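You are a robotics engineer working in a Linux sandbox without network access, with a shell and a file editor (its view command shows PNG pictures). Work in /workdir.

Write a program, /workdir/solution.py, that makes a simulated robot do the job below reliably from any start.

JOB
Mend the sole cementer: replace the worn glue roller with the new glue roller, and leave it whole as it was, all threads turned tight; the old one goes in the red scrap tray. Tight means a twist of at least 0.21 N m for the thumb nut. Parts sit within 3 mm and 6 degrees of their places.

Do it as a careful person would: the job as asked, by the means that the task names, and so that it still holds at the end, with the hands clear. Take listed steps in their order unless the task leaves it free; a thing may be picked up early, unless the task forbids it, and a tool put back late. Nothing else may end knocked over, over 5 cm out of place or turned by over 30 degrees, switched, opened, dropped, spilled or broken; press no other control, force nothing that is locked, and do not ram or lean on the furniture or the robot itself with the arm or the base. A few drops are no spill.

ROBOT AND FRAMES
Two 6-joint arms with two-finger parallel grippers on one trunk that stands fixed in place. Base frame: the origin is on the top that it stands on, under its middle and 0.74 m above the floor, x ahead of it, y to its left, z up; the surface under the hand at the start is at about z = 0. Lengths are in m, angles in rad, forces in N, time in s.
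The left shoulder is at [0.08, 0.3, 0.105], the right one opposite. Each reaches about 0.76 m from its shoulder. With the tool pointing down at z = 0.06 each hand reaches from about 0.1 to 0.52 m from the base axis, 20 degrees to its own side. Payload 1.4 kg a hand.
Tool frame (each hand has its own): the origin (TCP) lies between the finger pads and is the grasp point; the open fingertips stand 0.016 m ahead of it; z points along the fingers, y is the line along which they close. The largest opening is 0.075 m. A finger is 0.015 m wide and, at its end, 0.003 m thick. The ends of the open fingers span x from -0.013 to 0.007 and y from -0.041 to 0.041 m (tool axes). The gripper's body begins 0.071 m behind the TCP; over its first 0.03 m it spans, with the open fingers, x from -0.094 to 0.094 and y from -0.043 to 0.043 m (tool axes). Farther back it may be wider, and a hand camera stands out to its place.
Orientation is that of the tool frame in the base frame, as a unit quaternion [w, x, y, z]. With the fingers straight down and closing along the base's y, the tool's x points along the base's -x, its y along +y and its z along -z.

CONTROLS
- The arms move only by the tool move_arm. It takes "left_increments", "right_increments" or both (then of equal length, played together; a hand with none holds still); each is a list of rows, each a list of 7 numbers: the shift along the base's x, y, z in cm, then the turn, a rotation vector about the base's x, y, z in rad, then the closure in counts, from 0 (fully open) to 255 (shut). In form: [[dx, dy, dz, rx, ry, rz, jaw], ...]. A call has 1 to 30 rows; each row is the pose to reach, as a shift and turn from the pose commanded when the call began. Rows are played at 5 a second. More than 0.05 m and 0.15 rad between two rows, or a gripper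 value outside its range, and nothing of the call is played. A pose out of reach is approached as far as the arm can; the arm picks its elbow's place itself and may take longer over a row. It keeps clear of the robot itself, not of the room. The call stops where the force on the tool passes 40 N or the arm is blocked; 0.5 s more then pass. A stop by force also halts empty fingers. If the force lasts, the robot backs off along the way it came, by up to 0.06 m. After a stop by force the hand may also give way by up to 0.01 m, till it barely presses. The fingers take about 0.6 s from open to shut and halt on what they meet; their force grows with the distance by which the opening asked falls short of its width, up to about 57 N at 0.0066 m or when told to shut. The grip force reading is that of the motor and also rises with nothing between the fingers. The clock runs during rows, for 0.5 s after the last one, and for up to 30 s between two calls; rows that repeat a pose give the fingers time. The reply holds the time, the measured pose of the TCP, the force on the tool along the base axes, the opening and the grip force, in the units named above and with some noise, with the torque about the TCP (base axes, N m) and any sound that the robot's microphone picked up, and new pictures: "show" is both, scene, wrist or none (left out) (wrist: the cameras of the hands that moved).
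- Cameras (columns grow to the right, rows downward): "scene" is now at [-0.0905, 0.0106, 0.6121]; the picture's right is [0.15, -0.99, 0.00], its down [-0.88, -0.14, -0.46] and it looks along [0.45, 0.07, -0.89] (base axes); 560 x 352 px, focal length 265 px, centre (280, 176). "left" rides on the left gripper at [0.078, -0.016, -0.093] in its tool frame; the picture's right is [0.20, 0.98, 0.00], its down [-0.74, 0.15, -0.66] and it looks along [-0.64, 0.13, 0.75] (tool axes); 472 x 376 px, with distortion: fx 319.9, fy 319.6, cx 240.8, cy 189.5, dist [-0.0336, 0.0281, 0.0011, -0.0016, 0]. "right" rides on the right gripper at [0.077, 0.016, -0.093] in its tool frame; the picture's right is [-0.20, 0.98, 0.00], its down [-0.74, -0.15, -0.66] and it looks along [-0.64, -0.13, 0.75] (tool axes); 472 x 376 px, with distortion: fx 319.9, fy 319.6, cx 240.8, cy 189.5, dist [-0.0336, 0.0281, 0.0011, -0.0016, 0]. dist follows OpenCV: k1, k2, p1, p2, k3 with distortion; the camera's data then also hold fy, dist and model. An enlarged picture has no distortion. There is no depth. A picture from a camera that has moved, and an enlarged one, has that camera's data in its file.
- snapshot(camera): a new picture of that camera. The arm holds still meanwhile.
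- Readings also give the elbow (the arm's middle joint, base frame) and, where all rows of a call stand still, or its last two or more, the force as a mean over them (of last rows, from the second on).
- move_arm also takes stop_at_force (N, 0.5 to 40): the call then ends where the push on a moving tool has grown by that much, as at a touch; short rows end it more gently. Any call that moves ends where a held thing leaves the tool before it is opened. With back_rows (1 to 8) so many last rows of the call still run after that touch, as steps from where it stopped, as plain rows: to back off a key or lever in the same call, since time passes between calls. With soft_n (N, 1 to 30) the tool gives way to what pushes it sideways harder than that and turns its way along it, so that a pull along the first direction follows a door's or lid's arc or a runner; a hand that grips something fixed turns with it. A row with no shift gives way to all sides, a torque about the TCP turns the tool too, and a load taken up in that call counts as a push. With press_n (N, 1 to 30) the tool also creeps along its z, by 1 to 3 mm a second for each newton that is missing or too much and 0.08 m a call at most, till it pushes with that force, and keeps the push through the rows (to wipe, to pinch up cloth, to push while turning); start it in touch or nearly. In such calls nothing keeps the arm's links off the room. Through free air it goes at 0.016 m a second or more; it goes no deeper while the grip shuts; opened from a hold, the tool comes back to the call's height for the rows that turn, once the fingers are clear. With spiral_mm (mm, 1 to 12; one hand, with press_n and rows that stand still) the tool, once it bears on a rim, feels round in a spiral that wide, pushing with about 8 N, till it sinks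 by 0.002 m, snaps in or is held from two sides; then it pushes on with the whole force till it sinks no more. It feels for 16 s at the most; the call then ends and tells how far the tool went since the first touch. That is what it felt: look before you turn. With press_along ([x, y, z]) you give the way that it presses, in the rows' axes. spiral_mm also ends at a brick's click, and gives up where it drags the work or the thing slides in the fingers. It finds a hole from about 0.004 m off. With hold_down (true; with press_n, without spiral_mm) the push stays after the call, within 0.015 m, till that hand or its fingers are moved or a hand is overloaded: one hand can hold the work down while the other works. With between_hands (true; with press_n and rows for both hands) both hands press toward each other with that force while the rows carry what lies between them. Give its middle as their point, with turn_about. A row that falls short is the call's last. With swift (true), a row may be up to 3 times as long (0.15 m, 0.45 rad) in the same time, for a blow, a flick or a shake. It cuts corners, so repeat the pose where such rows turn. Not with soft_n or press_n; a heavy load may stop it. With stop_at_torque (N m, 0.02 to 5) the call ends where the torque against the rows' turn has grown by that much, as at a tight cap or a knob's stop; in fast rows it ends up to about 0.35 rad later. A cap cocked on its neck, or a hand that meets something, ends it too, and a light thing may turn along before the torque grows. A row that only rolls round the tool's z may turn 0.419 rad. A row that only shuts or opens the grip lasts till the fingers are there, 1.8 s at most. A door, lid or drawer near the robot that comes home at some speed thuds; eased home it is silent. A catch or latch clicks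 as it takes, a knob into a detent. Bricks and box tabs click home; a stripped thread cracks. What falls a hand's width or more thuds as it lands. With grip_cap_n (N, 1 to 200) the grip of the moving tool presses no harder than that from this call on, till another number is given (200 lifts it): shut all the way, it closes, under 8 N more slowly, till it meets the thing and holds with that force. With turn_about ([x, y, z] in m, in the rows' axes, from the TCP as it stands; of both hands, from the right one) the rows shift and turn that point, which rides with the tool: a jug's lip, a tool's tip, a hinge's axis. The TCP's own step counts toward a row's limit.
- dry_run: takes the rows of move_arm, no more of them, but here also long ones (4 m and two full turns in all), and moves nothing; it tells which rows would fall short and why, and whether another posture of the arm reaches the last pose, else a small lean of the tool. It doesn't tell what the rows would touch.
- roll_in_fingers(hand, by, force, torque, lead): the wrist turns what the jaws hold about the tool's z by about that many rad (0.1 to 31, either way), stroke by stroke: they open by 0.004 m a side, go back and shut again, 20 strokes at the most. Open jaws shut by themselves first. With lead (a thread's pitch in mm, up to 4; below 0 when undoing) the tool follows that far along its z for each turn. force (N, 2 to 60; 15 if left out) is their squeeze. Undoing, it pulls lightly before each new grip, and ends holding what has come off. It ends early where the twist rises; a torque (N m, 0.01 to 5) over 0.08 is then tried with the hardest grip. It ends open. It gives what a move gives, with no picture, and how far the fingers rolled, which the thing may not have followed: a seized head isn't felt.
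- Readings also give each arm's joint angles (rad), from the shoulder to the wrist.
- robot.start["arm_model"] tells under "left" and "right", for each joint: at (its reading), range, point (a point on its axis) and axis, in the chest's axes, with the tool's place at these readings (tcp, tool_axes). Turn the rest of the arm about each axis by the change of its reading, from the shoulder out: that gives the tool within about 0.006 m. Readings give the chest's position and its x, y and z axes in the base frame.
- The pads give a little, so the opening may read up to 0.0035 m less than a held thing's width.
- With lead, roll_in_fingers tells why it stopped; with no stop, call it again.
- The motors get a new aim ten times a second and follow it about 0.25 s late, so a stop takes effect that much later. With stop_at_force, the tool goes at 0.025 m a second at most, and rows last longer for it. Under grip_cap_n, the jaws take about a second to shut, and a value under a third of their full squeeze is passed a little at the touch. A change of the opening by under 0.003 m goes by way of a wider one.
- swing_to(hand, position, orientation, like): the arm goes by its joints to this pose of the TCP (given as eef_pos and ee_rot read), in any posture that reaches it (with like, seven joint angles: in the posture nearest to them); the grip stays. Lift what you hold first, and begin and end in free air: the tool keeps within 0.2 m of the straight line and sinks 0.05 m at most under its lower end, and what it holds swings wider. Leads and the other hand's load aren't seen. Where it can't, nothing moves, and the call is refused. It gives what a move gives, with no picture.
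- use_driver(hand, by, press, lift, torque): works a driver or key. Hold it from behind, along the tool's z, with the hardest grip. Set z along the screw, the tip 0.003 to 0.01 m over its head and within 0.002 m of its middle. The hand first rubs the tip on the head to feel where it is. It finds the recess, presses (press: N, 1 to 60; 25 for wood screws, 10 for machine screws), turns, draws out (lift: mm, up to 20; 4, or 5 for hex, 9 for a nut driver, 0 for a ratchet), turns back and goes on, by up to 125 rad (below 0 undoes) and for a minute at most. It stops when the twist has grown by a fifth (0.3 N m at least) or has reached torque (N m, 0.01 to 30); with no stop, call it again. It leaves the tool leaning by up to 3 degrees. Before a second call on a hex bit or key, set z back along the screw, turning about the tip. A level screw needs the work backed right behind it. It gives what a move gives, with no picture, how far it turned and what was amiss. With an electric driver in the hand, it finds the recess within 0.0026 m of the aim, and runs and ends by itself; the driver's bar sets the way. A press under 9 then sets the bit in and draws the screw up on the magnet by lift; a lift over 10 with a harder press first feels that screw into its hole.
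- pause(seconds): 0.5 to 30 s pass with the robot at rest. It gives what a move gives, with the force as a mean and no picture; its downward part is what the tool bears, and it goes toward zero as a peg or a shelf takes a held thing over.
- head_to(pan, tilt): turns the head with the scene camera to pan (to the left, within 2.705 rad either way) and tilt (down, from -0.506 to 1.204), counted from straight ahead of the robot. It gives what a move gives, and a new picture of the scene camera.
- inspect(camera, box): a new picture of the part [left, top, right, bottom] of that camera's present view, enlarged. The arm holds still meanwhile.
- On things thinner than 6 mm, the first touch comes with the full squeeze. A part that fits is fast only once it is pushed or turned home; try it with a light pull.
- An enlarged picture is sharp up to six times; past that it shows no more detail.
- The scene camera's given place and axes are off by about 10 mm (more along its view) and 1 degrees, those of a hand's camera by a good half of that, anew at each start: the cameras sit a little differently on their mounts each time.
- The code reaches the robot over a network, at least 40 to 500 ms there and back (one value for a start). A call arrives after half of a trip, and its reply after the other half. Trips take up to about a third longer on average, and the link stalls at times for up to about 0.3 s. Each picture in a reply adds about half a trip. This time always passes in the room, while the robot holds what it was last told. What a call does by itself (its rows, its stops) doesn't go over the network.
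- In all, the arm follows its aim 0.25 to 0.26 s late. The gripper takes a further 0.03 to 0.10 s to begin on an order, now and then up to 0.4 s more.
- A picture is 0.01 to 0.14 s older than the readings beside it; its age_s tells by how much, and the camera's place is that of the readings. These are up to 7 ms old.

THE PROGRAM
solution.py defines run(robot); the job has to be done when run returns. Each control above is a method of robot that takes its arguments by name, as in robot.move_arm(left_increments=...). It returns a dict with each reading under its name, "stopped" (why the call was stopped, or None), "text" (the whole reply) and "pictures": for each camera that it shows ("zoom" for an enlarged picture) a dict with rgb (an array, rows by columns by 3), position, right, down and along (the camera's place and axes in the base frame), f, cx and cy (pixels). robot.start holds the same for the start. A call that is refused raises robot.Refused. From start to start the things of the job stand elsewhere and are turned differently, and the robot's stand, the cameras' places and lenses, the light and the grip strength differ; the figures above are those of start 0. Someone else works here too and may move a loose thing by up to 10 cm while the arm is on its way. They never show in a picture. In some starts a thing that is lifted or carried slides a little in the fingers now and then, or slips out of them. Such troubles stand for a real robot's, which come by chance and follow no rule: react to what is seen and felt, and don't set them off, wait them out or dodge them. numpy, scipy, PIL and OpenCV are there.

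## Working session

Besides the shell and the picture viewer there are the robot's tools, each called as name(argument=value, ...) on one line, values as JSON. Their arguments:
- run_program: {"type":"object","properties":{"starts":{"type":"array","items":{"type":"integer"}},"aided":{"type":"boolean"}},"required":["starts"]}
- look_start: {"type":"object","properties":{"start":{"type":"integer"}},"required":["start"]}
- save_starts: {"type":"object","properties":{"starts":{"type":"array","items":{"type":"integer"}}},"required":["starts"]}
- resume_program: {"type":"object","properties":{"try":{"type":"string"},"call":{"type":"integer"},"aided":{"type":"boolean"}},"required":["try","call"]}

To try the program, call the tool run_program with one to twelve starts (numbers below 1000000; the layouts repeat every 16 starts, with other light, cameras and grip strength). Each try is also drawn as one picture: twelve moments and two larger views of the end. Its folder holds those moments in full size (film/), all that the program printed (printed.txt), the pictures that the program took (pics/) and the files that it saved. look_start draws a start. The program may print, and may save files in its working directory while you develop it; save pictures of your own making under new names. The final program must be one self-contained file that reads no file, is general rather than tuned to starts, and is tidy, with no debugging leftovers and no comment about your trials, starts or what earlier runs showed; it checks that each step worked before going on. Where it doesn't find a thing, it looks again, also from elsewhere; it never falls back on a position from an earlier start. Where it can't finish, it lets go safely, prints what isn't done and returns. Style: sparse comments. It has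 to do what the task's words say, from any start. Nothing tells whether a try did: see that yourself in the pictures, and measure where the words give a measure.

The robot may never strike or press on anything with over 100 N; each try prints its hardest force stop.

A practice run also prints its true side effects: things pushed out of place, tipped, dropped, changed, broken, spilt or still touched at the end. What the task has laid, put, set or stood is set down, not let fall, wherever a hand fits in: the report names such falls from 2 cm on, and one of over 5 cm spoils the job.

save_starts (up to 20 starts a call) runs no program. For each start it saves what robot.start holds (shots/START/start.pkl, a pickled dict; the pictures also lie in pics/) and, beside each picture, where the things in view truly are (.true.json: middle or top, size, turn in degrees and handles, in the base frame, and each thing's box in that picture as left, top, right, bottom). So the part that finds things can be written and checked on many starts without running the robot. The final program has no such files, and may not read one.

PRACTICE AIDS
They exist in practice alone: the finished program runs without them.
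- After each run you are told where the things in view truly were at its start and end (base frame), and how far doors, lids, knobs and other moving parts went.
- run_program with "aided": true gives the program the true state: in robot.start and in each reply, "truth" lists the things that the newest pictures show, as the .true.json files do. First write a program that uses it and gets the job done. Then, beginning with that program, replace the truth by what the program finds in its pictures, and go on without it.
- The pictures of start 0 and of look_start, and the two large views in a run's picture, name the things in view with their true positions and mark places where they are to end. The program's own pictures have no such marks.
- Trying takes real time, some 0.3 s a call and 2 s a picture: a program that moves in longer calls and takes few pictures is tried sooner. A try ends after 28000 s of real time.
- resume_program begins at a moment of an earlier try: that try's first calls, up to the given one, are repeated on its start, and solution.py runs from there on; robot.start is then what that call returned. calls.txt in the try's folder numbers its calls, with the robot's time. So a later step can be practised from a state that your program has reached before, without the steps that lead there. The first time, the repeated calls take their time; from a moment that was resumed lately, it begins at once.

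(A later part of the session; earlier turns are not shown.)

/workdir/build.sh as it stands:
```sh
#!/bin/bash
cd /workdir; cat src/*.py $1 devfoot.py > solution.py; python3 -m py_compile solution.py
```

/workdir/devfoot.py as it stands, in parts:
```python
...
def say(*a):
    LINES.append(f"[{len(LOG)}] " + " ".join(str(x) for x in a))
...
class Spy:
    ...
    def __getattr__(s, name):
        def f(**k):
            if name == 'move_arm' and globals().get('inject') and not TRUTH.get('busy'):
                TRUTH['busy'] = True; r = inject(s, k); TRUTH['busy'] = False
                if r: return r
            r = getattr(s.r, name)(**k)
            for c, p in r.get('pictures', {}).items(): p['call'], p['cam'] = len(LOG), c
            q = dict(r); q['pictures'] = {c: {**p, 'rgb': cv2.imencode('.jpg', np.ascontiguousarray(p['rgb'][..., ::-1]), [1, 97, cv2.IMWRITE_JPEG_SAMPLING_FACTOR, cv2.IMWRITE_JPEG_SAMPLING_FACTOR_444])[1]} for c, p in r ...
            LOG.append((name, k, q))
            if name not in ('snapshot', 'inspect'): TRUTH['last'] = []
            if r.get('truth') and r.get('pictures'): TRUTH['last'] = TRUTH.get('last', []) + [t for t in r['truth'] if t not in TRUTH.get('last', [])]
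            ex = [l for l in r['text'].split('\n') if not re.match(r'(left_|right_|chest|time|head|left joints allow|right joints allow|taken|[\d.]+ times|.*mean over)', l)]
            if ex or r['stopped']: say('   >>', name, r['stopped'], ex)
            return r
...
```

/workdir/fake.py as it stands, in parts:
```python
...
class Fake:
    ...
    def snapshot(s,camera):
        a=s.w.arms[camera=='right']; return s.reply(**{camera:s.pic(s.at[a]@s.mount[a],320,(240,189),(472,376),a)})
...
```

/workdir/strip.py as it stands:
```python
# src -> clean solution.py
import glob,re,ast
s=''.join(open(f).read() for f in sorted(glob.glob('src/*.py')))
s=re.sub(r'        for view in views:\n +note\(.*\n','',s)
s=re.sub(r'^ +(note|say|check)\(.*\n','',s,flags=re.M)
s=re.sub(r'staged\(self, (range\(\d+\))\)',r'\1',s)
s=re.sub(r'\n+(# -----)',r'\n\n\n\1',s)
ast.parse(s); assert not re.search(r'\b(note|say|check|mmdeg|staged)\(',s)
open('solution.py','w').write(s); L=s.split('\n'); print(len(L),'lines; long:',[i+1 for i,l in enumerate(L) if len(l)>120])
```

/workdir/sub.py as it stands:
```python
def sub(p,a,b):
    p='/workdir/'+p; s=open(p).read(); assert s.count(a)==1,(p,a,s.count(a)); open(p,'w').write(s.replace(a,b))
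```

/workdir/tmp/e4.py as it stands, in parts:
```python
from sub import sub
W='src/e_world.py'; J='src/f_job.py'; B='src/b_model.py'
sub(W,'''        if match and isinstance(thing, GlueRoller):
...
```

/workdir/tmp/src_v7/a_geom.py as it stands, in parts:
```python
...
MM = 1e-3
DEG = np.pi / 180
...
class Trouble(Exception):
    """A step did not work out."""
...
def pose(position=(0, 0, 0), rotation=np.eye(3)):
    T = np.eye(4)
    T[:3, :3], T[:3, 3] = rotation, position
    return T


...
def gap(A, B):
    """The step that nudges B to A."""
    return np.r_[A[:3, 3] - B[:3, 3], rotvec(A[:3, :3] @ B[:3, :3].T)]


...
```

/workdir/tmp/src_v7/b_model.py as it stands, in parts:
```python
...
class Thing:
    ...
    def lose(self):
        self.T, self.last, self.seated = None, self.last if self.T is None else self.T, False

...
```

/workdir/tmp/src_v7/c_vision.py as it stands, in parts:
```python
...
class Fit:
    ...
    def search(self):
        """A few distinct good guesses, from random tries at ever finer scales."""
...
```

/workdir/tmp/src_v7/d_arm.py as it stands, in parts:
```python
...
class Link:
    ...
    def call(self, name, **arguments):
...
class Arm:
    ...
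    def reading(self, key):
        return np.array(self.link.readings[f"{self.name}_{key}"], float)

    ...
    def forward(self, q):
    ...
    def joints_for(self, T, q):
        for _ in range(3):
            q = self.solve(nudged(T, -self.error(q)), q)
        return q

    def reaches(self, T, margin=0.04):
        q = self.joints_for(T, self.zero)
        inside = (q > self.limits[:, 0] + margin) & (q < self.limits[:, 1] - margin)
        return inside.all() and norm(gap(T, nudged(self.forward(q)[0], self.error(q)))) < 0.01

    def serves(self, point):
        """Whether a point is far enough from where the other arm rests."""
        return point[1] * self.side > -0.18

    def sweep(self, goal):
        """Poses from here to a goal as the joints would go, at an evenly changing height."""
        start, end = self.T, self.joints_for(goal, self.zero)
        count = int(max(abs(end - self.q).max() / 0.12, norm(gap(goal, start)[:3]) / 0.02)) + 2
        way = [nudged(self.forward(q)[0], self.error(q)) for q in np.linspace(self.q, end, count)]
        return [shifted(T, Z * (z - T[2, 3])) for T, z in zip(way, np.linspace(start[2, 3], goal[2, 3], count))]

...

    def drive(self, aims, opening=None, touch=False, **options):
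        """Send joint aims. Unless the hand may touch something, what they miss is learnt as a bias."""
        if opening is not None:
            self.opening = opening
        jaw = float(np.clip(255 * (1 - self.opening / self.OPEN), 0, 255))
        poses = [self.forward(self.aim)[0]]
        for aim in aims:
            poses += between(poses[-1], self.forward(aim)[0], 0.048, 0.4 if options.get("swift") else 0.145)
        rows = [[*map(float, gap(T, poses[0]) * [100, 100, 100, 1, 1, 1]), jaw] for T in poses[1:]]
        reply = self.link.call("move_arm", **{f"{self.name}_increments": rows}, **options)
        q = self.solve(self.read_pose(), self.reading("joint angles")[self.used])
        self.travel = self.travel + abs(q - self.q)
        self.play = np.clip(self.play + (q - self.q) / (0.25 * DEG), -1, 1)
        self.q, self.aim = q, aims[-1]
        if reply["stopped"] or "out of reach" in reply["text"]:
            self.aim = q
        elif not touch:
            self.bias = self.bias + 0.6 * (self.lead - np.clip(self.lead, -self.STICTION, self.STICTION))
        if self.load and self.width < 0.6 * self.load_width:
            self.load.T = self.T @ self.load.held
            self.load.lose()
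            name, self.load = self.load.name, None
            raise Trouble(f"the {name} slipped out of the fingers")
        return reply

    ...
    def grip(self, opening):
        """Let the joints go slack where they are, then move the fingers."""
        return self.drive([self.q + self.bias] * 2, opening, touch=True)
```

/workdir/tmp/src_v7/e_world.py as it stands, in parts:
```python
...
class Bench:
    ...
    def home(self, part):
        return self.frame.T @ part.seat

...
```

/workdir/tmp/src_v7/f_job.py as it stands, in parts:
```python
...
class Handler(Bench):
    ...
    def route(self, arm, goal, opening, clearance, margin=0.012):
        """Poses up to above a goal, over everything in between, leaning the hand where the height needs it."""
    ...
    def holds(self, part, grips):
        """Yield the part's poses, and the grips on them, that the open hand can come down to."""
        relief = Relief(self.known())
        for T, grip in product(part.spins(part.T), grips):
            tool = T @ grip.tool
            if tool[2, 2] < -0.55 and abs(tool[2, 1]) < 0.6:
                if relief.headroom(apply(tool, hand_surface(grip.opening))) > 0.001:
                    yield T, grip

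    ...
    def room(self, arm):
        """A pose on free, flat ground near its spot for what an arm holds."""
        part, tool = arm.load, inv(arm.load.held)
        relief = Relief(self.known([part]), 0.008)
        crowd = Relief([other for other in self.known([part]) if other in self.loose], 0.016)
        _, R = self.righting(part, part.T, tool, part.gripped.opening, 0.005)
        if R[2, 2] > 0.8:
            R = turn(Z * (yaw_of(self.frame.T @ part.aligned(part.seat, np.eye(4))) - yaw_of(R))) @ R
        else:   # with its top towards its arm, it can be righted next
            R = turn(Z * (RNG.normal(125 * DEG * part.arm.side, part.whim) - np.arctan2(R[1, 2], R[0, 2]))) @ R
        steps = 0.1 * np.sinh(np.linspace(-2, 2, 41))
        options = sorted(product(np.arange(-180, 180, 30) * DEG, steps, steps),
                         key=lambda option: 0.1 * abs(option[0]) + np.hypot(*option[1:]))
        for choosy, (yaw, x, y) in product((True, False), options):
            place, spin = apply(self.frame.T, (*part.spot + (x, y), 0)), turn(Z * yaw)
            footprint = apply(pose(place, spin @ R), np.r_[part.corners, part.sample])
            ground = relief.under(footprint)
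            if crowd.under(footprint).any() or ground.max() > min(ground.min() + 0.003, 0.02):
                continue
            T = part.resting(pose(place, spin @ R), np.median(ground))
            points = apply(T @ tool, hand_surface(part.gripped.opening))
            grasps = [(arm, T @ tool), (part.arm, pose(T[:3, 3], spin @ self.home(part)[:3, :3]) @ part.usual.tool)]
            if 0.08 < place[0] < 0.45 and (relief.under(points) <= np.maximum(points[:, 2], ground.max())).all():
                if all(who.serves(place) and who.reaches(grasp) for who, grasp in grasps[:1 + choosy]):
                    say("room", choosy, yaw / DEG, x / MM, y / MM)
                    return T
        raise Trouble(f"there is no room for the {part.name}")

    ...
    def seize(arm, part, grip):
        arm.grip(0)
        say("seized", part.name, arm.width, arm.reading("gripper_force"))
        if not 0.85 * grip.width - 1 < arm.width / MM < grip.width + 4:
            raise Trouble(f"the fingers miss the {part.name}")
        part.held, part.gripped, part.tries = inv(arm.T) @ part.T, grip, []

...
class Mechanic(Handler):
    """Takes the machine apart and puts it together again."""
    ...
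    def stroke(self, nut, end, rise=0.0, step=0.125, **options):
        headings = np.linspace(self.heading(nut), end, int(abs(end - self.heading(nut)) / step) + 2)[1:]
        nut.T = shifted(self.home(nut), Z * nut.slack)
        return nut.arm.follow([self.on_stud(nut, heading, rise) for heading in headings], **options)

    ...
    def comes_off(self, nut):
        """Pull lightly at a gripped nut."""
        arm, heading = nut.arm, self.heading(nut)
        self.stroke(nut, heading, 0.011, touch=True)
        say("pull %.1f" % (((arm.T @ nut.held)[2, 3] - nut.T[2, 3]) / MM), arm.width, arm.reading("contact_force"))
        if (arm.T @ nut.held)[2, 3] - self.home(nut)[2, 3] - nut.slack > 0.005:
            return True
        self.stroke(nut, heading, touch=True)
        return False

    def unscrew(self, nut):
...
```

```bash
cd /workdir && python3 - <<'EOF'
import glob,re,numpy as np
np.set_printoptions(linewidth=200)
A=[];B=[];C=[];Tn=[]
for f in sorted(glob.glob('runs/01[6-9]*/log.txt')+glob.glob('runs/02*/log.txt')):
    L=open(f).read().split('\n')
    for i,l in enumerate(L):
        m=re.search(r'\] pull (-?[\d.]+)',l)
        if m:
            v=float(m[1])
            if 'turned' in L[i-1]: A.append(v); Tn.append((v,float(L[i-1].split('[')[2].split()[2]),f[5:17]))
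            elif 'strokes' in L[i+1]: B.append(v)
            else: C.append(v)
print('start',np.sort(A)); print('off',np.sort(B)); print('still on',np.sort(C)[-40:],len(C),np.median(C))
print(sorted(Tn)[-14:]); print(np.sort([t[1] for t in Tn]))
EOF
n=$(grep -n 'TROUBLE' runs/021_start309/log.txt | head -1 | cut -d: -f1); sed -n "$((n-6)),$((n+110))p" runs/021_start309/log.txt | grep -v 'tray\|worn\|plate\|nut' | cut -c1-200
```

```text
start [-0.2 -0.1 -0.1  0.1  0.2  0.2  0.2  0.3  0.3  0.4  0.4  0.4  0.5  0.5  0.5  0.6  0.6  0.6  0.6  0.7  0.7  0.7  0.7  0.7  0.7  0.7  0.8  0.8  0.8  0.8  0.8  0.8  0.8  0.9  0.9  0.9  0.9  0.9  1.
  1.   1.   1.   1.   1.   1.   1.   1.1  1.1  1.1  1.1  1.1  1.2  1.2  1.2  1.3  1.3  1.4  1.4  1.4  1.4  1.5  1.6  1.6  1.6  1.7  4.5  4.7  7.1  7.4  7.9  8.4  8.5  8.8  9.3  9.4  9.4  9.4  9.5
  9.5  9.6  9.6  9.7  9.7  9.7  9.8  9.8  9.9 10.  10.1 10.1 10.1 10.2 10.4 10.4 10.6 10.7 10.8 10.8 10.9 11.  11.  11.1 11.2 11.2 11.3 11.4 11.4 11.4 11.5 11.5 11.6 11.7 11.9 11.9 11.9 12.  12.
 12.  12.  12.1 12.2 12.2 12.2 12.4 12.4 12.4 12.5 12.6 12.9 13.  13.2 13.4 13.5 14.9]
off [ 8.4  8.5  8.7  9.1  9.3  9.4  9.4  9.4  9.4  9.4  9.5  9.5  9.6  9.6  9.6  9.6  9.7  9.7  9.7  9.7  9.7  9.7  9.7  9.8  9.8  9.9  9.9 10.  10.1 10.1 10.1 10.1 10.1 10.2 10.2 10.2 10.3 10.4 10.4
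 10.4 10.5 10.6 10.6 10.6 10.6 10.7 10.7 10.7 10.8 10.8 10.9 11.  11.1 11.1 11.2 11.2 11.2 11.3 11.3 11.4 11.4 11.4 11.5 11.5 11.6 11.6 11.7 11.7 11.8 11.8 11.8 11.9 11.9 12.  12.1 12.1 12.2 12.3
 12.4 12.5 12.6 12.8 13.5 13.8 13.8 13.9 13.9 14. ]
still on [1.4 1.4 1.4 1.4 1.4 1.4 1.5 1.5 1.5 1.5 1.5 1.5 1.6 1.6 1.6 1.6 1.6 1.7 1.7 1.7 1.7 1.8 1.8 1.8 1.8 1.8 1.8 1.8 1.8 1.8 1.8 1.9 1.9 1.9 2.  2.  2.  2.2 6.2 7.9] 192 0.5
[(12.2, 3.4, '018_start203'), (12.2, 3.4, '018_start203'), (12.2, 4.3, '018_start203'), (12.4, 2.3, '018_start203'), (12.4, 4.3, '018_start203'), (12.4, 4.9, '018_start203'), (12.5, 2.4, '018_start203'), (12.6, 2.9, '018_start203'), (12.9, 11.5, '019_start221'), (13.0, 4.5, '018_start203'), (13.2, 4.3, '018_start203'), (13.4, 4.1, '018_start203'), (13.5, 4.5, '018_start203'), (14.9, 4.3, '018_start203')]
[ 2.3  2.4  2.4  2.5  2.5  2.6  2.6  2.8  2.9  3.   3.   3.   3.3  3.4  3.4  3.4  3.5  3.5  3.5  3.6  3.6  3.7  3.7  3.8  3.9  3.9  4.   4.   4.1  4.1  4.2  4.2  4.3  4.3  4.3  4.3  4.3  4.4  4.5
  4.5  4.5  4.5  4.6  4.7  4.7  4.7  4.8  4.8  4.8  4.8  4.9  4.9  4.9  4.9  5.   5.   5.3  5.6  5.6  6.9  7.   7.   7.   7.   7.1  7.1  7.1  7.1  7.2  7.2  7.2  7.3  7.3  7.4  7.5  7.5  7.5  7.5
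  7.5  7.5  7.5  7.5  7.6  7.6  7.6  7.6  7.6  7.6  7.6  7.7  7.7  7.7  7.7  7.7  7.7  7.7  7.7  7.8  7.8  7.8  7.8  7.9  7.9  7.9  7.9  7.9  7.9  7.9  7.9  7.9  7.9  8.   8.   8.   8.   8.   8.1
  8.1  8.1  8.1  8.2  8.2  8.2  8.3  8.3  8.3  8.5  9.2  9.3  9.5  9.7 11.5 12.7 13.3]
[561] ----- fit pressure roller
[561] travel right top 172 end 81
[564] #208 sight right n=111 w=1.3 sd=1.6 0.53 [-0.1 -0.2  0.1  0.  -0.1  0.1]
[564] #209 measure pressure roller n=59 0.10 [-5.7  6.3  0.3  0.1  0.   2.6]
[564]    check pressure roller at [ 174.2 -167.7   17. ] rot [-0.1 -0.1 -0.3] err [-1.8 94.3 -0. ] true yaw/tilt -89.0 44
[564] TROUBLE the pressure roller is not where it was
[564] ===== round 11 t=949.4
[564] travel right top 170 end 170
[566]  watch 5 0.79 [ 0.3  0.3  0.   0.  -0.  -0. ]
[568] #210 recall pressure roller 0.04 [ 175.  -170.9   17.    -1.    -0.1    3.3]
[569] #211 find pressure roller odd=0.5 0.69 [ 180.  -265.7   15.1   -0.7    0.1    1.4]
[569]    check pressure roller at [ 177.1 -263.4   17. ] rot [-0.   0.1  0.3] err [ 1.1 -1.4 -0. ] true yaw/tilt -89.0 44
[570]  watch 5 0.74 [ 8.4 -0.8  0.2 -0.   0.  -0. ]
[573]  watch 5 0.77 [ 0.9 -0.6 -0.  -0.   0.   0. ]
[576] ----- fit pressure roller
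[576] travel right top 170 end 81
[579] #217 sight right n=90 w=1.3 sd=1.9 0.64 [ 1.6  0.6  1.5  0.3 -0.4 -0.2]
[579] #218 measure pressure roller n=53 0.54 [-0.8  3.3 -0.1  0.3  0.   0.5]
[579]    check pressure roller at [ 176.3 -260.1   16.9] rot [0.3 0.1 0.9] err [ 0.3  1.9 -0.1] true yaw/tilt -89.0 44
[579] travel right top 84 end 63
[580]    >> move_arm None ["right hand out of reach, approached as far as the arm can: row 5 (row 5: the arm would meet the robot's body; short by 0.004 m and 0.0 rad)"]
[581] #219 sight right n=70 w=1.3 sd=1.7 0.75 [ 0.2  0.2  0.4  0.1 -0.1  0.2]
[581] #220 measure pressure roller n=66 0.48 [ 0.2 -0.5 -0.   0.5  0.  -0.2]
[581]    check pressure roller at [ 176.5 -260.5   16.9] rot [0.8 0.1 0.7] err [ 0.5  1.5 -0.1] true yaw/tilt -89.0 44
[582]    >> move_arm None ["right hand out of reach, approached as far as the arm can: row 1 (row 1: the arm would meet the robot's body; short by 0.015 m and 0.017 rad)"]
[583] #221 sight right n=70 w=1.3 sd=1.6 0.73 [ 0.1  0.   0.1  0.  -0.1  0. ]
[583] #222 measure pressure roller n=66 0.50 [-0.  -0.1 -0.  -0.  -0.   0.1]
[583]    check pressure roller at [ 176.4 -260.6   16.8] rot [0.7 0.1 0.8] err [ 0.4  1.4 -0.2] true yaw/tilt -89.0 44
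[584]    >> move_arm None ["right hand out of reach, approached as far as the arm can: row 1 (row 1: the arm would meet the robot's body; short by 0.045 m and 0.017 rad)"]
[585]    >> move_arm None ["right hand out of reach, approached as far as the arm can: row 1 (row 1: the arm would meet the robot's body; short by 0.046 m and 0.017 rad)"]
[586]    >> move_arm None ["right hand out of reach, approached as far as the arm can: row 1 (row 1: the arm would meet the robot's body; short by 0.046 m and 0.017 rad)"]
[587]    >> move_arm None ["right hand out of reach, approached as far as the arm can: row 1 (row 1: the arm would meet the robot's body; short by 0.047 m and 0.017 rad)"]
[588] seized pressure roller 0.0 39.7
[588] TROUBLE the fingers miss the pressure roller
[588] ===== round 12 t=983.4
[589] travel right top 170 end 170
[592]  watch 5 0.77 [ 8.3 -0.7  0.2 -0.   0.  -0. ]
[595]  watch 5 0.76 [-0.2  0.4 -0.  -0.  -0.  -0. ]
[597] #225 recall pressure roller 0.61 [ 179.1 -265.4   16.    -0.5    0.1    1.5]
[598] #226 find pressure roller odd=0.1 0.63 [ 180.2 -266.4   13.5   -1.2    0.1    1.2]
[598]    check pressure roller at [ 177.3 -264.1   17. ] rot [-0.   0.1  0.1] err [ 1.3 -2.1 -0. ] true yaw/tilt -89.0 44
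[601] ----- fit pressure roller
[601] travel right top 169 end 81
[604] #230 sight right n=83 w=1.3 sd=1.6 0.69 [ 0.3  0.3  0.2 -0.  -0.1  0. ]
[604] #231 measure pressure roller n=55 0.53 [-0.6  3.7  0.2  0.3  0.   0.8]
[604]    check pressure roller at [ 176.7 -260.4   17.2] rot [0.3 0.1 0.9] err [0.7 1.6 0.2] true yaw/tilt -89.0 44
[604] travel right top 83 end 64
[605]    >> move_arm None ["right hand out of reach, approached as far as the arm can: row 6 (row 6: the arm would meet the robot's body; short by 0.004 m and 0.0 rad)"]
[606] #232 sight right n=70 w=1.3 sd=1.5 0.74 [ 0.2  0.1  0.3  0.  -0.1  0. ]
[606] #233 measure pressure roller n=70 0.49 [-0.  -0.3 -0.   0.4  0.  -0. ]
[606]    check pressure roller at [ 176.7 -260.7   17.2] rot [0.6 0.1 0.8] err [0.7 1.3 0.2] true yaw/tilt -89.0 44
[607]    >> move_arm None ["right hand out of reach, approached as far as the arm can: row 1 (row 1: the arm would meet the robot's body; short by 0.009 m and 0.017 rad)"]
[608] #234 sight right n=70 w=1.3 sd=1.5 0.74 [ 0.1  0.1  0.1 -0.  -0.1  0. ]
[608] #235 measure pressure roller n=70 0.51 [ 0.   0.  -0.   0.1  0.   0.1]
[608]    check pressure roller at [ 176.7 -260.7   17.2] rot [0.7 0.1 0.9] err [0.7 1.3 0.2] true yaw/tilt -89.0 44
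[609]    >> move_arm None ["right hand out of reach, approached as far as the arm can: row 1 (row 1: the arm would meet the robot's body; short by 0.04 m and 0.017 rad)"]
[610]    >> move_arm None ["right hand out of reach, approached as far as the arm can: row 1 (row 1: the arm would meet the robot's body; short by 0.04 m and 0.017 rad)"]
[611]    >> move_arm None ["right hand out of reach, approached as far as the arm can: row 1 (row 1: the arm would meet the robot's body; short by 0.041 m and 0.017 rad)"]
[612]    >> move_arm None ["right hand out of reach, approached as far as the arm can: row 1 (row 1: the arm would meet the robot's body; short by 0.041 m and 0.017 rad)"]
[613] seized pressure roller 0.0 37.6
[613] TROUBLE the fingers miss the pressure roller
[613] ===== round 13 t=1017.1
[614] travel right top 170 end 170
[617]  watch 5 0.71 [ 8.6 -0.8  0.1 -0.   0.  -0. ]
[620]  watch 5 0.78 [-0.   0.3 -0.  -0.  -0.  -0. ]
[622] #238 recall pressure roller 0.55 [ 179.  -265.3   15.9   -0.5    0.1    1.5]
[623] #239 find pressure roller odd=0.1 0.55 [ 180.  -266.2   13.6   -1.2    0.3    1.2]
[624]  watch 5 0.78 [ 6.8  2.5  0.1 -0.   0.  -0. ]
[625] #240 find pressure roller odd=2.7 0.33 [ 19.  223.1  73.2  67.   27.1  38.1]
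[626] #241 find pressure roller odd=2.9 0.19 [-37.9  25.6 169.1  68.4 -26.  -32.9]
[627]  watch 5 0.79 [-0.4  2.2  0.  -0.  -0.  -0. ]
[628] #242 find pressure roller odd=3.3 0.24 [ 80.6  10.9 142.6 -39.5  12.7 -18.6]
[629]  watch 5 0.77 [ 7.9 -1.   0.1 -0.   0.  -0. ]
[631]  watch 5 0.77 [-5.3  3.2 -0.1 -0.  -0.   0. ]
[632] #243 recall pressure roller 0.64 [ 179.  -264.8   16.    -0.6    0.1    1.4]
[632]    check pressure roller at [ 176.2 -262.5   17. ] rot [-0.   0.1  0.3] err [ 0.2 -0.5 -0. ] true yaw/tilt -89.0 44
[633]  watch 5 0.77 [ 3.  -1.2  0.  -0.   0.  -0. ]
[636] ----- park pressure roller
[636] plan right cost -1.29 1452 34 52 [-26.   -0.6 -96.6]
[636] travel right top 170 end 83
[638] #247 sight right n=29 w=3 sd=4.2 0.53 [ 2.4  1.7  1.4  0.5 -0.9  0.1]
[638] #248 measure pressure roller n=75 0.44 [-2.6  0.3 -0.4 -0.1 -0.   0.6]
[638]    check pressure roller at [ 173.5 -262.2   16.6] rot [-0.2 15.1  0.9] err [-2.5 -0.2 -0.4] true yaw/tilt -89.0 44
[638] travel right top 84 end 66
[640] #249 sight right n=20 w=3 sd=4.2 0.52 [ 1.9  1.4  1.1  0.4 -0.6  0. ]
[640] #250 measure pressure roller n=89 0.42 [ 0.   1.3 -1.7  1.   0.  -0.7]
```

```bash
cd /workdir && grep -c "out of reach" runs/01[789]*/log.txt runs/02*/log.txt | grep -v ':0' | tr '\n' ' '; echo; grep -h "out of reach" runs/019*/log.txt runs/02*/log.txt | sed 's/.*(row [0-9]*: //; s/; short.*//' | sort | uniq -c; grep -l dry_run runs/*/calls.txt | head; grep -h -B1 -A3 "pull 4.5\|pull 6.2\|pull 7.9\|pull 7.1" runs/01[6-9]*/log.txt | cut -c1-160
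```

```text
runs/017_start117/log.txt:1 runs/018_start207/log.txt:2 runs/018_start208/log.txt:1 runs/018_start209/log.txt:1 runs/019_start219/log.txt:23 runs/019_start222/log.txt:5 runs/021_start309/log.txt:12 
     40 the arm would meet the robot's body
[685] turned [  2.9  -1.4   9.2  -0.7  -1.4 -44.8] [-3. -9.  7.]
[686] pull 7.1 0.0269 [ 1.7  0.1 -0.3]
[686] travel left top 172 end 172 tip 3 3 0
[688] #263 sight left n=336 w=1.3 sd=0.3 0.80 [ 0.1 -0.2  0.2 -0.  -0.   0.1]
[689]  watch  0.85 [ 1.2 -4.5 -1.  -0.  -0.  -0. ]
--
[699] turned [  1.9  -1.3   9.3  -0.7  -1.8 -44.5] [ -5. -11.  10.]
[700] pull 7.9 0.0269 [-1.1  2.4 -2.9]
[700] travel left top 172 end 172 tip 3 3 0
[702] #269 sight left n=352 w=1.3 sd=0.3 0.77 [ 0.2 -0.   0.   0.   0.   0.1]
[703]  watch  0.85 [ 1.2 -4.5 -1.  -0.  -0.  -0. ]
--
[744] turned [ -0.   -2.5   5.   -0.5  -0.6 -44.6] [-12. -10.   9.]
[745] pull 4.5 0.0269 [-0.4  0.9 -2.1]
[749] #287 sight left n=195 w=1.3 sd=0.3 0.90 [ 0.1 -0.8 -0.4 -0.1  0.  -0.1]
[749]    check thumb nut at [199.  136.  140.6] rot [ 0.   0.  36.5] err [-0.   0.  -0.4] true yaw/tilt -76.0 0
[751] seized thumb nut 0.0285 57.3
--
[951]    >> move_arm None ['stops so far: 1, the hardest at 44 N']
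[951] pull 7.9 0.0276 [-0.2 -3.6 -3.6]
[951] travel right top 168 end 168 tip 3 3 0
[952]    >> move_arm None ['stops so far: 1, the hardest at 44 N']
[953] #406 sight right n=312 w=1.3 sd=0.4 0.79 [ 0.2  0.   0.2  0.  -0.1 -0.2]
--
[964]    >> move_arm None ['stops so far: 1, the hardest at 44 N']
[964] pull 6.2 0.0273 [-0.6 -3.3 -2.5]
[964] travel right top 168 end 168 tip 3 3 0
[965]    >> move_arm None ['stops so far: 1, the hardest at 44 N']
[966] #412 sight right n=313 w=1.3 sd=0.4 0.81 [ 0.1  0.  -0.1  0.1  0.  -0.1]
```

```bash
cd /workdir && cat > exp.py <<'EOF'

def trial(robot):
    b = Mechanic(robot); arm = b.arms[1]; P = b.upper[2]
    for x, y in ((.176, -.165), (.176, -.262), (.2, -.262), (.13, -.2)):
        T = pose((x, y, .017)) @ P.usual.tool
        row = [*map(float, gap(T, arm.forward(arm.aim)[0]) * [100, 100, 100, 1, 1, 1]), 78.0]
        r = robot.dry_run(right_increments=[row])
        print(x, y, {k: v for k, v in r.items() if k not in ('pictures', 'truth')})
EOF
./build.sh exp.py
```

```text
(no output)
```

run_program(starts=[309], aided=true)

```text
start 309: the program ran to its end; ended at 1 s after 4 calls; force stops 0; side effects: none; picture: runs/022_start309/film.png
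truly, at the start (base frame, m): new glue roller middle [0.269, -0.206, 0.03], turned -90.0 degrees; bridge plate middle [0.175, 0.07, 0.132], turned -90.0 degrees; gap block middle [0.175, -0.014, 0.094], turned -90.0 degrees; gap block middle [0.175, 0.154, 0.094], turned 90.0 degrees; thumb nut middle [0.151, 0.004, 0.134], turned -90.0 degrees; thumb nut middle [0.199, 0.136, 0.134], turned -90.0 degrees; worn glue roller middle [0.175, 0.074, 0.052], turned -90.0 degrees; red scrap tray top [0.245, 0.396, 0.004], turned -96.0 degrees; leaflet middle [0.504, 0.167, 0.133], turned -86.0 degrees; scrap tray middle [0.245, 0.396, 0.018], turned -96.0 degrees
truly, at the end (base frame, m): new glue roller middle [0.269, -0.206, 0.03], turned -90.0 degrees; bridge plate middle [0.175, 0.07, 0.132], turned -90.0 degrees; gap block middle [0.175, -0.014, 0.094], turned -90.0 degrees; gap block middle [0.175, 0.154, 0.094], turned 90.0 degrees; thumb nut middle [0.151, 0.004, 0.134], turned -90.0 degrees; thumb nut middle [0.199, 0.136, 0.134], turned -90.0 degrees; worn glue roller middle [0.175, 0.074, 0.052], turned -90.0 degrees; red scrap tray top [0.245, 0.396, 0.004], turned -96.0 degrees; leaflet middle [0.504, 0.167, 0.133], turned -86.0 degrees; scrap tray middle [0.245, 0.396, 0.018], turned -96.0 degrees
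0.176 -0.165 {'stopped': None, 'text': 'every row is in reach', 'every row is in reach': ''}
0.176 -0.262 {'stopped': None, 'text': "right hand would fall short: row 1 (row 1: the arm would meet the robot's body; short by 0.018 m and 0.122 rad; no clear posture reaches the last pose from here; it does with the tool turned by [0.0, 0.244, 0.087] rad about the base axes)", 'right hand would fall short': "row 1 (row 1: the arm would meet the robot's body; short by 0.018 m and 0.122 rad; no clear posture reaches the last pose from here; it does with the tool turned by [0.0, 0.244, 0.087] rad about the base axes)"}
0.2 -0.262 {'stopped': None, 'text': 'every row is in reach', 'every row is in reach': ''}
0.13 -0.2 {'stopped': None, 'text': "right hand would fall short: row 1 (row 1: the arm would meet the robot's body; short by 0.047 m and 0.244 rad; no clear posture reaches the last pose from here)", 'right hand would fall short': "row 1 (row 1: the arm would meet the robot's body; short by 0.047 m and 0.244 rad; no clear posture reaches the last pose from here)"}
```

```bash
cd /workdir && cat > /tmp/e.py <<'EOF'
from sub import sub
f='src/d_arm.py'
sub(f,'''    def drive(self, aims, opening=None, touch=False, **options):
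''','''    def rows(self, poses):
        start = self.forward(self.aim)[0]
        jaw = float(np.clip(255 * (1 - self.opening / self.OPEN), 0, 255))
        rows = [[*map(float, gap(T, start) * [100, 100, 100, 1, 1, 1]), jaw] for T in poses]
        return {f"{self.name}_increments": rows}

    def clears_body(self, path):
        """Ask the robot whether the arm can go along a path without meeting its body."""
        joints = [self.q]
        for stretch in np.array_split(path, min(len(path), 30)):
            joints.append(self.joints_for(stretch[-1], joints[-1]))
        reply = self.link.call("dry_run", **self.rows(self.forward(q)[0] for q in joints[1:]))
        return "would meet" not in reply["text"]

    def drive(self, aims, opening=None, touch=False, **options):
''')
sub(f,'''            self.opening = opening
        jaw = float(np.clip(255 * (1 - self.opening / self.OPEN), 0, 255))
''','''            self.opening = opening
''')
sub(f,'''        rows = [[*map(float, gap(T, poses[0]) * [100, 100, 100, 1, 1, 1]), jaw] for T in poses[1:]]
        reply = self.link.call("move_arm", **{f"{self.name}_increments": rows}, **options)
''','''        reply = self.link.call("move_arm", **self.rows(poses[1:]), **options)
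''')
f='src/f_job.py'
sub(f,'''        tool = T @ grip.tool
        return arm.serves(T[:3, 3]) and arm.reaches(tool) and bool(self.route(arm, tool, grip.opening * MM, 0.03))
''','''        tool = T @ grip.tool
        path = arm.serves(T[:3, 3]) and arm.reaches(tool) and self.route(arm, tool, grip.opening * MM, 0.03)
        return bool(path) and arm.clears_body([*path, tool])
''')
sub(f,'''        for choosy, (yaw, x, y) in product((True, False), options):
''','''        refusals = 0
        for choosy, (yaw, x, y) in product((True, False), options):
''')
sub(f,'''                    say("room", choosy, yaw / DEG, x / MM, y / MM)
                    return T
''','''                    if refusals > 60 or arm.clears_body(arm.sweep(T @ tool)):
                        say("room", choosy, yaw / DEG, x / MM, y / MM, refusals)
                        return T
                    refusals += 1
''')
sub(f,'''            raise Trouble(f"the fingers miss the {part.name}")''','''            part.lose()
            raise Trouble(f"the fingers miss the {part.name}")''')
sub(f,'''        self.stroke(nut, heading, 0.011, touch=True)
        say("pull %.1f" % (((arm.T @ nut.held)[2, 3] - nut.T[2, 3]) / MM), arm.width, arm.reading("contact_force"))
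        if (arm.T @ nut.held)[2, 3] - self.home(nut)[2, 3] - nut.slack > 0.005:
            return True
        self.stroke(nut, heading, touch=True)
        return False
''','''        for pull, least in ((0.012, 0.0025), (0.017, 0.006)):
            self.stroke(nut, heading, pull, touch=True)
            say("pull %.1f" % (((arm.T @ nut.held)[2, 3] - nut.T[2, 3]) / MM), arm.width, arm.reading("contact_force"))
            if (arm.T @ nut.held)[2, 3] - self.home(nut)[2, 3] - nut.slack < least:
                self.stroke(nut, heading, touch=True)
                return False
        return True
''')
sub('devfoot.py',"if name not in ('snapshot', 'inspect'):","if name not in ('snapshot', 'inspect', 'dry_run'):")
sub('devfoot.py',"r'(left_|right_|","r'(every row|left_|right_|")
EOF
python3 /tmp/e.py; python3 strip.py; grep -n "def " fake.py; cat drop.py; n=$(grep -n 'park pressure' runs/021_start309/log.txt | tail -1 | cut -d: -f1); sed -n "$((n+10)),$((n+36))p" runs/021_start309/log.txt | cut -c1-170
```

```text
1768 lines; long: []
5:def note(kind,name,match,T=None,*a):
7:def render(T,f,c,size,bodies):
24:    def __init__(s,k):
36:    def pic(s,T,f,c,size,arm=None):
42:    def reply(s,stopped=None,text='',**pics):
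48:    def head_to(s,pan,tilt):
51:    def inspect(s,camera,box):
53:    def snapshot(s,camera):
55:    def move_arm(s,left_increments=None,right_increments=None,**o):
101:def staged(b,r):
104:def dropper(specs):
106:    def hook(s,a):

# ---- dev: emulated slip-outs
DROPS = dict(n=2, carries=range(14), count=-1, last=None, went=0)
def inject(spy, k):
    b = TRUTH.get('b')
    if not b: return
    D = DROPS
    if 'plan' not in D:
        rng = np.random.default_rng(int(spy.start['pictures']['scene']['rgb'].astype(int).sum()))
        D['plan'] = {int(c): rng.uniform(0.01, 0.42) for c in rng.choice(list(D['carries']), D['n'], replace=False)}; say('DROPPLAN', D['plan']); D['seen'] = []
    key = [x for x in k if x.endswith('increments')][0]; arm = b.arms[key.startswith('right')]
    if not arm.load: return
    tag = (id(arm.load), b.new.seated)
    if tag not in D['seen']: D['seen'].append(tag); D['went'] = 0
    c = D['seen'].index(tag)
    if c not in D['plan']: return
    rows = np.array(k[key]); went = D['went'] + np.cumsum(norm(np.diff(np.r_[np.zeros((1, 3)), rows[:, :3]], axis=0))) / 100; D['went'] = went[-1]
    if went[-1] < D['plan'][c]: return
    i = int(np.argmax(went >= D['plan'].pop(c))); w = arm.width
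    jaw = float(255 * (1 - min(w + 0.008, .075) / .075)); still = rows[i, :6].tolist()
    r = spy.move_arm(**{key: rows[:i + 1].tolist()})
    cmd = nudged(arm.forward(arm.aim)[0], rows[i, :6] * [.01, .01, .01, 1, 1, 1]); b.link.readings.update(r)
    back = (gap(arm.read_pose(), cmd) * [100, 100, 100, 1, 1, 1]).tolist()
    spy.move_arm(**{key: [[0.] * 6 + [jaw]] * 3})
    r = dict(spy.move_arm(**{key: [back + [255.]] * 5})); r['stopped'] = 'the held thing left the tool'
    say('DROP', c, arm.load.name, 'from', apply(pose([.175, .07, 0]) @ inv(b.frame.T), (nudged(arm.read_pose(), arm.error(arm.solve(arm.read_pose(), arm.q))) @ arm.load.held)[:3, 3]) / MM, 'width', r[arm.name + '_width'])
    return r
[642] #251 sight right n=0 w=3 sd=7.5 0.12 [-0. -0. -0.  0.  0.  0.]
[642] #252 measure pressure roller n=115 0.51 [ 0.1  0.4  0.4 -0.2 -0.   0.5]
[642]    check pressure roller at [ 173.6 -260.4   15.4] rot [ 0.6 15.1  0.8] err [-2.4  1.6 -1.6] true yaw/tilt -89.0 44
[647] seized pressure roller 0.0336 50.9
[648] lift [-0.3 -0.4 -2.1  0.  -0.  -0. ] [-0.1  0.6 -6.6] 0.0336
[649] #253 sight right n=0 w=3 sd=7.3 0.12 [-0. -0. -0.  0.  0.  0.]
[649] #254 measure pressure roller n=84 0.50 [-0.1  1.6 -2.7  1.4  0.   0.1]
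[649]    check pressure roller at [ 173.3 -259.2   23.7] rot [ 2.1 15.   1. ] err [-2.7  2.8 -4.3] true yaw/tilt -89.0 44
[649] room True 0.0 0.0 0.0
[649] travel right top 42 end 40
[651] #255 sight right n=9 w=3 sd=4.0 0.29 [ 1.   2.2  1.5  0.5 -0.3  0.1]
[651] #256 measure pressure roller n=82 0.59 [ 0.1  0.1 -0.  -0.  -0.   0.1]
[651]    check pressure roller at [ 173.9 -161.3   26.3] rot [ 0.6 -0.5  0.4] err [ 0.9  1.7 -4.7] true yaw/tilt -90.0 59
[654] down 0.003 [ 0.2  0.5 -2.8  0.1 -0.2  0.1] [1.1 0.6 1.6]
[655] down 0.006 [ 0.3  0.4 -3.5  0.2 -0.1 -0.1] [-0.7 -0.2  2.2]
[656] down 0.009000000000000001 [ 0.3  0.1 -4.6  0.1 -0.2 -0.1] [-0.9  1.1  5.4]
[658] travel right top 58 end 58
[660] #257 sight right n=20 w=3 sd=3.8 0.42 [ 1.4  2.   1.5  0.6 -0.3 -0.1]
[660] #258 measure pressure roller n=85 0.56 [ 1.7 -1.7  0.9  1.6  0.  -0.4]
[660]    check pressure roller at [ 176.8 -166.6   13.8] rot [ 1.6 -0.2 -0.4] err [-0.2  1.4 -3.2] true yaw/tilt -91.0 49
[660] ===== round 14 t=1108.4
[660] travel right top 170 end 170
[663] #259 measure scrap tray n=75 0.74 [-0.8 -0.4 -0.  -0.3 -0.4 -0.2]
[663]    check scrap tray at [242.4 399.8  17.5] rot [-0.3 -0.4 -5.9] err [-3.6  1.8 -0.5] true yaw/tilt -96.0 0
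[664] #260 measure worn glue roller n=95 0.75 [-0.9 -0.3 -0.   0.  -0.   0. ]
[664]    check worn glue roller at [240.9 389.6  26. ] rot [ -0.2  -0.  174.8] err [-0.1 -0.4  0. ] true yaw/tilt 85.0 12
[665]  watch 5 0.78 [-2.9  2.7 -0.  -0.  -0.   0. ]
```

```bash
cd /workdir && python3 - <<'EOF'
s=open('fake.py').read()
s=s.replace("    def snapshot(s,camera):","    def dry_run(s,**k): return dict(stopped=None,text='every row is in reach')\n    def snapshot(s,camera):",1)
open('fake.py','w').write(s)
EOF
grep -n "tray\|=====" runs/021_start224/log.txt | cut -c1-150 | head -70; for d in runs/021*; do echo -n "${d: -3}: "; grep "measure scrap tray" $d/log.txt | awk '{printf "%s ",$7}'; echo; done
```

```text
7:[6] ===== round 0 t=11.1
28:[28] #9 find scrap tray odd=0.0 0.66 [246.1 390.5   1.    0.1  -1.1 -34.4]
88:[140] ===== round 1 t=273.0
90:[142] #25 measure scrap tray n=43 0.47 [-0.1  0.6  0.  -0.  -0.  -0.1]
91:[142]    check scrap tray at [262.9 387.4  17.5] rot [ -0.   -0.  -34.5] err [ 0.9  1.4 -0.5] true yaw/tilt -124.0 0
153:[256] ===== round 2 t=481.9
155:[258] #42 measure scrap tray n=41 0.48 [-0.2 -0.  -0.  -0.  -0.   0. ]
156:[258]    check scrap tray at [262.6 387.4  17.5] rot [ -0.   -0.  -34.4] err [ 0.6  1.4 -0.5] true yaw/tilt -124.0 0
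188:[283] ===== round 3 t=517.9
190:[285] #55 measure scrap tray n=39 0.59 [ 5.4  8.   0.1 -0.6 -0.  -0.1]
191:[285]    check scrap tray at [268.  395.5  17.6] rot [ -0.5  -0.2 -34.5] err [ 6.   9.5 -0.4] true yaw/tilt -124.0 0
226:[314] ===== round 4 t=559.5
228:[317] #69 measure scrap tray n=41 0.43 [-0.4  0.3 -0.  -0.  -0.   0.2]
229:[317]    check scrap tray at [267.6 395.6  17.5] rot [ -0.   -0.  -34.4] err [ 5.6  9.6 -0.5] true yaw/tilt -124.0 0
268:[348] ===== round 5 t=604.5
270:[350] #84 measure scrap tray n=42 0.42 [ 0.3  0.1  0.  -0.  -0.   0. ]
271:[350]    check scrap tray at [268.  395.8  17.5] rot [ -0.   -0.  -34.3] err [ 6.   9.8 -0.5] true yaw/tilt -124.0 0
313:[384] ===== round 6 t=652.1
315:[386] #100 measure scrap tray n=40 0.40 [ 0.4  0.3  0.  -0.  -0.  -0. ]
316:[386]    check scrap tray at [268.3 396.   17.5] rot [ -0.   -0.  -34.4] err [ 6.3 10.  -0.5] true yaw/tilt -124.0 0
352:[414] #114 measure scrap tray n=68 0.81 [-3.   1.9 -0.7  0.1 -0.   0.7]
353:[414]    check scrap tray at [265.4 398.   16.8] rot [  0.   -0.  -33.7] err [ 3.4 12.  -1.2] true yaw/tilt -124.0 0
363:[422] ===== round 7 t=707.3
365:[424] #119 measure scrap tray n=41 0.41 [ 1.2  0.1  0.  -0.  -0.  -0.5]
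366:[424]    check scrap tray at [266.6 398.   17.5] rot [ -0.   -0.  -34.2] err [ 1.6 10.  -0.5] true yaw/tilt -124.0 0
437:[476] ===== round 8 t=770.7
439:[478] #148 measure scrap tray n=43 0.51 [-4.  -6.4 -0.1  0.  -0.3  0. ]
440:[478]    check scrap tray at [262.4 391.6  17.4] rot [  0.1  -0.3 -34.2] err [-2.6  3.6 -0.6] true yaw/tilt -124.0 0
499:[519] ===== round 9 t=828.0
501:[521] #173 measure scrap tray n=42 0.40 [-0.1  0.2 -0.  -0.  -0.   0. ]
502:[521]    check scrap tray at [262.5 391.9  17.5] rot [ -0.   -0.  -34.2] err [-2.5  3.9 -0.5] true yaw/tilt -124.0 0
558:[562] ===== round 10 t=880.7
560:[564] #197 measure scrap tray n=43 0.39 [-3.1 -4.7 -0.1 -0.  -0.2  0. ]
561:[564]    check scrap tray at [262.5 391.9  17.5] rot [  0.   -0.  -34.2] err [-2.5  3.9 -0.5] true yaw/tilt -124.0 0
564:[567] #198 recall scrap tray 0.41 [245.4 393.8  -0.1   0.1  -0.4 -34.3]
565:[568] #199 find scrap tray odd=0.7 0.57 [217.9 378.6  49.    0.6  -0.7 -33.8]
567:[570] #200 recall scrap tray 0.34 [245.4 394.8  -0.    0.   -0.3 -34.2]
568:[571] #201 find scrap tray odd=1.3 0.41 [215.8 374.1  58.    0.5   1.5 -34.5]
571:[574] #202 recall scrap tray 0.45 [245.6 393.4  -0.1   0.1  -0.3 -34.3]
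575:[577] #204 recall scrap tray 0.69 [246.7 397.6   0.2   0.5  -0.  -34.5]
627:[613] ===== round 11 t=950.9
629:[615] #227 measure scrap tray n=40 0.38 [ 3.2  4.4  0.  -0.4 -0.1  0.1]
630:[615]    check scrap tray at [263.5 393.9  17.5] rot [  0.    0.  -34.5] err [-1.5  5.9 -0.5] true yaw/tilt -124.0 0
633:[618] #228 recall scrap tray 0.39 [246.1 394.8  -0.1   0.2  -0.3 -34.5]
634:[619] #229 find scrap tray odd=0.7 0.54 [218.  377.7  49.    0.   -2.  -33.8]
636:[621] #230 recall scrap tray 0.34 [249.1 400.4   0.2  -0.4  -0.2 -34.4]
637:[622] #231 find scrap tray odd=1.3 0.48 [215.6 372.2  58.   -1.1  -0.5 -34.9]
640:[625] #232 recall scrap tray 0.42 [245.6 393.9  -0.2   0.3  -0.4 -34.4]
644:[628] #234 recall scrap tray 0.70 [248.8 400.8  -0.4  -0.8   0.1 -35.2]
693:[662] ===== round 12 t=1014.2
696:[665] #256 measure scrap tray n=39 0.50 [ 2.   1.   0.  -0.1  0.   0.7]
697:[665]    check scrap tray at [267.7 398.1  17.5] rot [ -0.1  -0.  -34.4] err [ 2.7 10.1 -0.5] true yaw/tilt -124.0 0
837:[839] ===== round 13 t=1304.7
840:[842] #282 measure scrap tray n=41 0.54 [-4.3 -7.1 -0.1  0.1 -0.5  0. ]
841:[842]    check scrap tray at [263.2 390.9  17.4] rot [  0.3  -0.4 -34.4] err [-1.8  2.9 -0.6] true yaw/tilt -124.0 0
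923:[962] ===== round 14 t=1562.5
926:[965] #307 measure scrap tray n=41 0.57 [-0.8 -1.2 -0.  -0.1 -0.3 -0.1]
927:[965]    check scrap tray at [262.5 389.8  17.5] rot [ -0.   -0.3 -34.5] err [-2.5  1.8 -0.5] true yaw/tilt -124.0 0
224: 0.47 0.48 0.59 0.43 0.42 0.40 0.81 0.41 0.51 0.40 0.39 0.38 0.50 0.54 0.57 
225: 0.78 0.77 0.80 0.76 0.78 0.77 0.78 0.74 0.71 0.80 0.74 0.76 0.75 0.75 0.82 
226: 0.70 0.69 0.66 0.66 0.67 0.68 0.84 0.60 0.60 0.57 0.58 0.58 0.59 0.58 0.61 
227: 0.68 0.69 0.70 0.63 0.66 0.67 0.77 0.64 0.65 0.60 0.66 0.68 0.69 0.66 0.68 
228: 0.60 0.60 0.60 0.59 0.57 0.57 0.81 0.60 0.59 0.61 0.55 0.60 0.60 0.57 0.60 
229: 0.80 0.82 0.78 0.75 0.78 0.72 0.89 0.75 0.76 0.76 0.76 0.76 0.76 0.77 0.76 
230: 0.59 0.54 0.57 0.52 0.53 0.68 0.77 0.53 0.56 0.55 0.56 0.55 0.56 0.54 0.53 0.54 0.52 0.53 
231: 0.61 0.64 0.61 0.54 0.58 0.54 0.81 0.64 0.64 0.66 0.67 0.67 0.65 0.64 0.66 
232: 0.65 0.65 0.46 0.48 0.52 0.49 0.79 0.60 0.61 0.52 0.59 0.64 0.59 0.60 0.56 
233: 0.62 0.64 0.72 0.65 0.66 0.66 0.75 0.65 0.66 0.67 0.66 0.65 0.66 0.66 0.65 
304: 0.55 0.58 0.51 0.44 0.58 0.58 0.80 0.54 0.54 0.50 0.42 0.51 0.53 0.54 0.54 0.56 
309: 0.71 0.67 0.60 0.60 0.63 0.63 0.87 0.73 0.73 0.71 0.73 0.78 0.76 0.76 0.74 0.75 0.73 0.71 0.73 
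```

```bash
cd /workdir && cat zoom.py | head -30; python3 zoom.py 3 600 021_start224 25o 55o 100o 25 114o 173o 2>&1 | tail -3
```

```text
# zoom.py ncols size RUN notes... (o suffix = overlay) : crops round the noted body
from dev import *
nc=int(sys.argv[1]); S=int(sys.argv[2]); ims=[]; K=1.7
for a in sys.argv[3:]:
    if '_' in a: R=loadrun(a); tag=a[-3:]; continue
    if a[0]=='k': K=float(a[1:]); continue
    i=int(a.rstrip('o')); v,B,O=getnote(R,i); n=R['notes'][i]
    p=v.project(np.vstack([apply(B[0][1],s.corners()) for s in B[0][0]])); c=(p.min(0)+p.max(0))/2; w=min(np.ptp(p,axis=0).max()*K,500); sc=S/w
    if a[-1]=='o': im=draw(v,B,O,sc=min(sc,5),gam=.55); k=min(sc,5)
    else: im=(255*(cv2.imdecode(R['log'][n['call']][2]['pictures'][n['cam']]['rgb'],1)/255)**.55).astype(np.uint8); k=1
    im=cv2.warpAffine(im,np.array([[sc/k,0,S/2-c[0]*sc],[0,sc/k,S/2-c[1]*sc]]),(S,S),flags=cv2.INTER_CUBIC)
    cv2.putText(im,f"{tag} {a} {n['cam']} {n['match']:.2f}",(3,14),0,.45,(0,255,255),1); ims.append(im)
mont(ims,nc)
```

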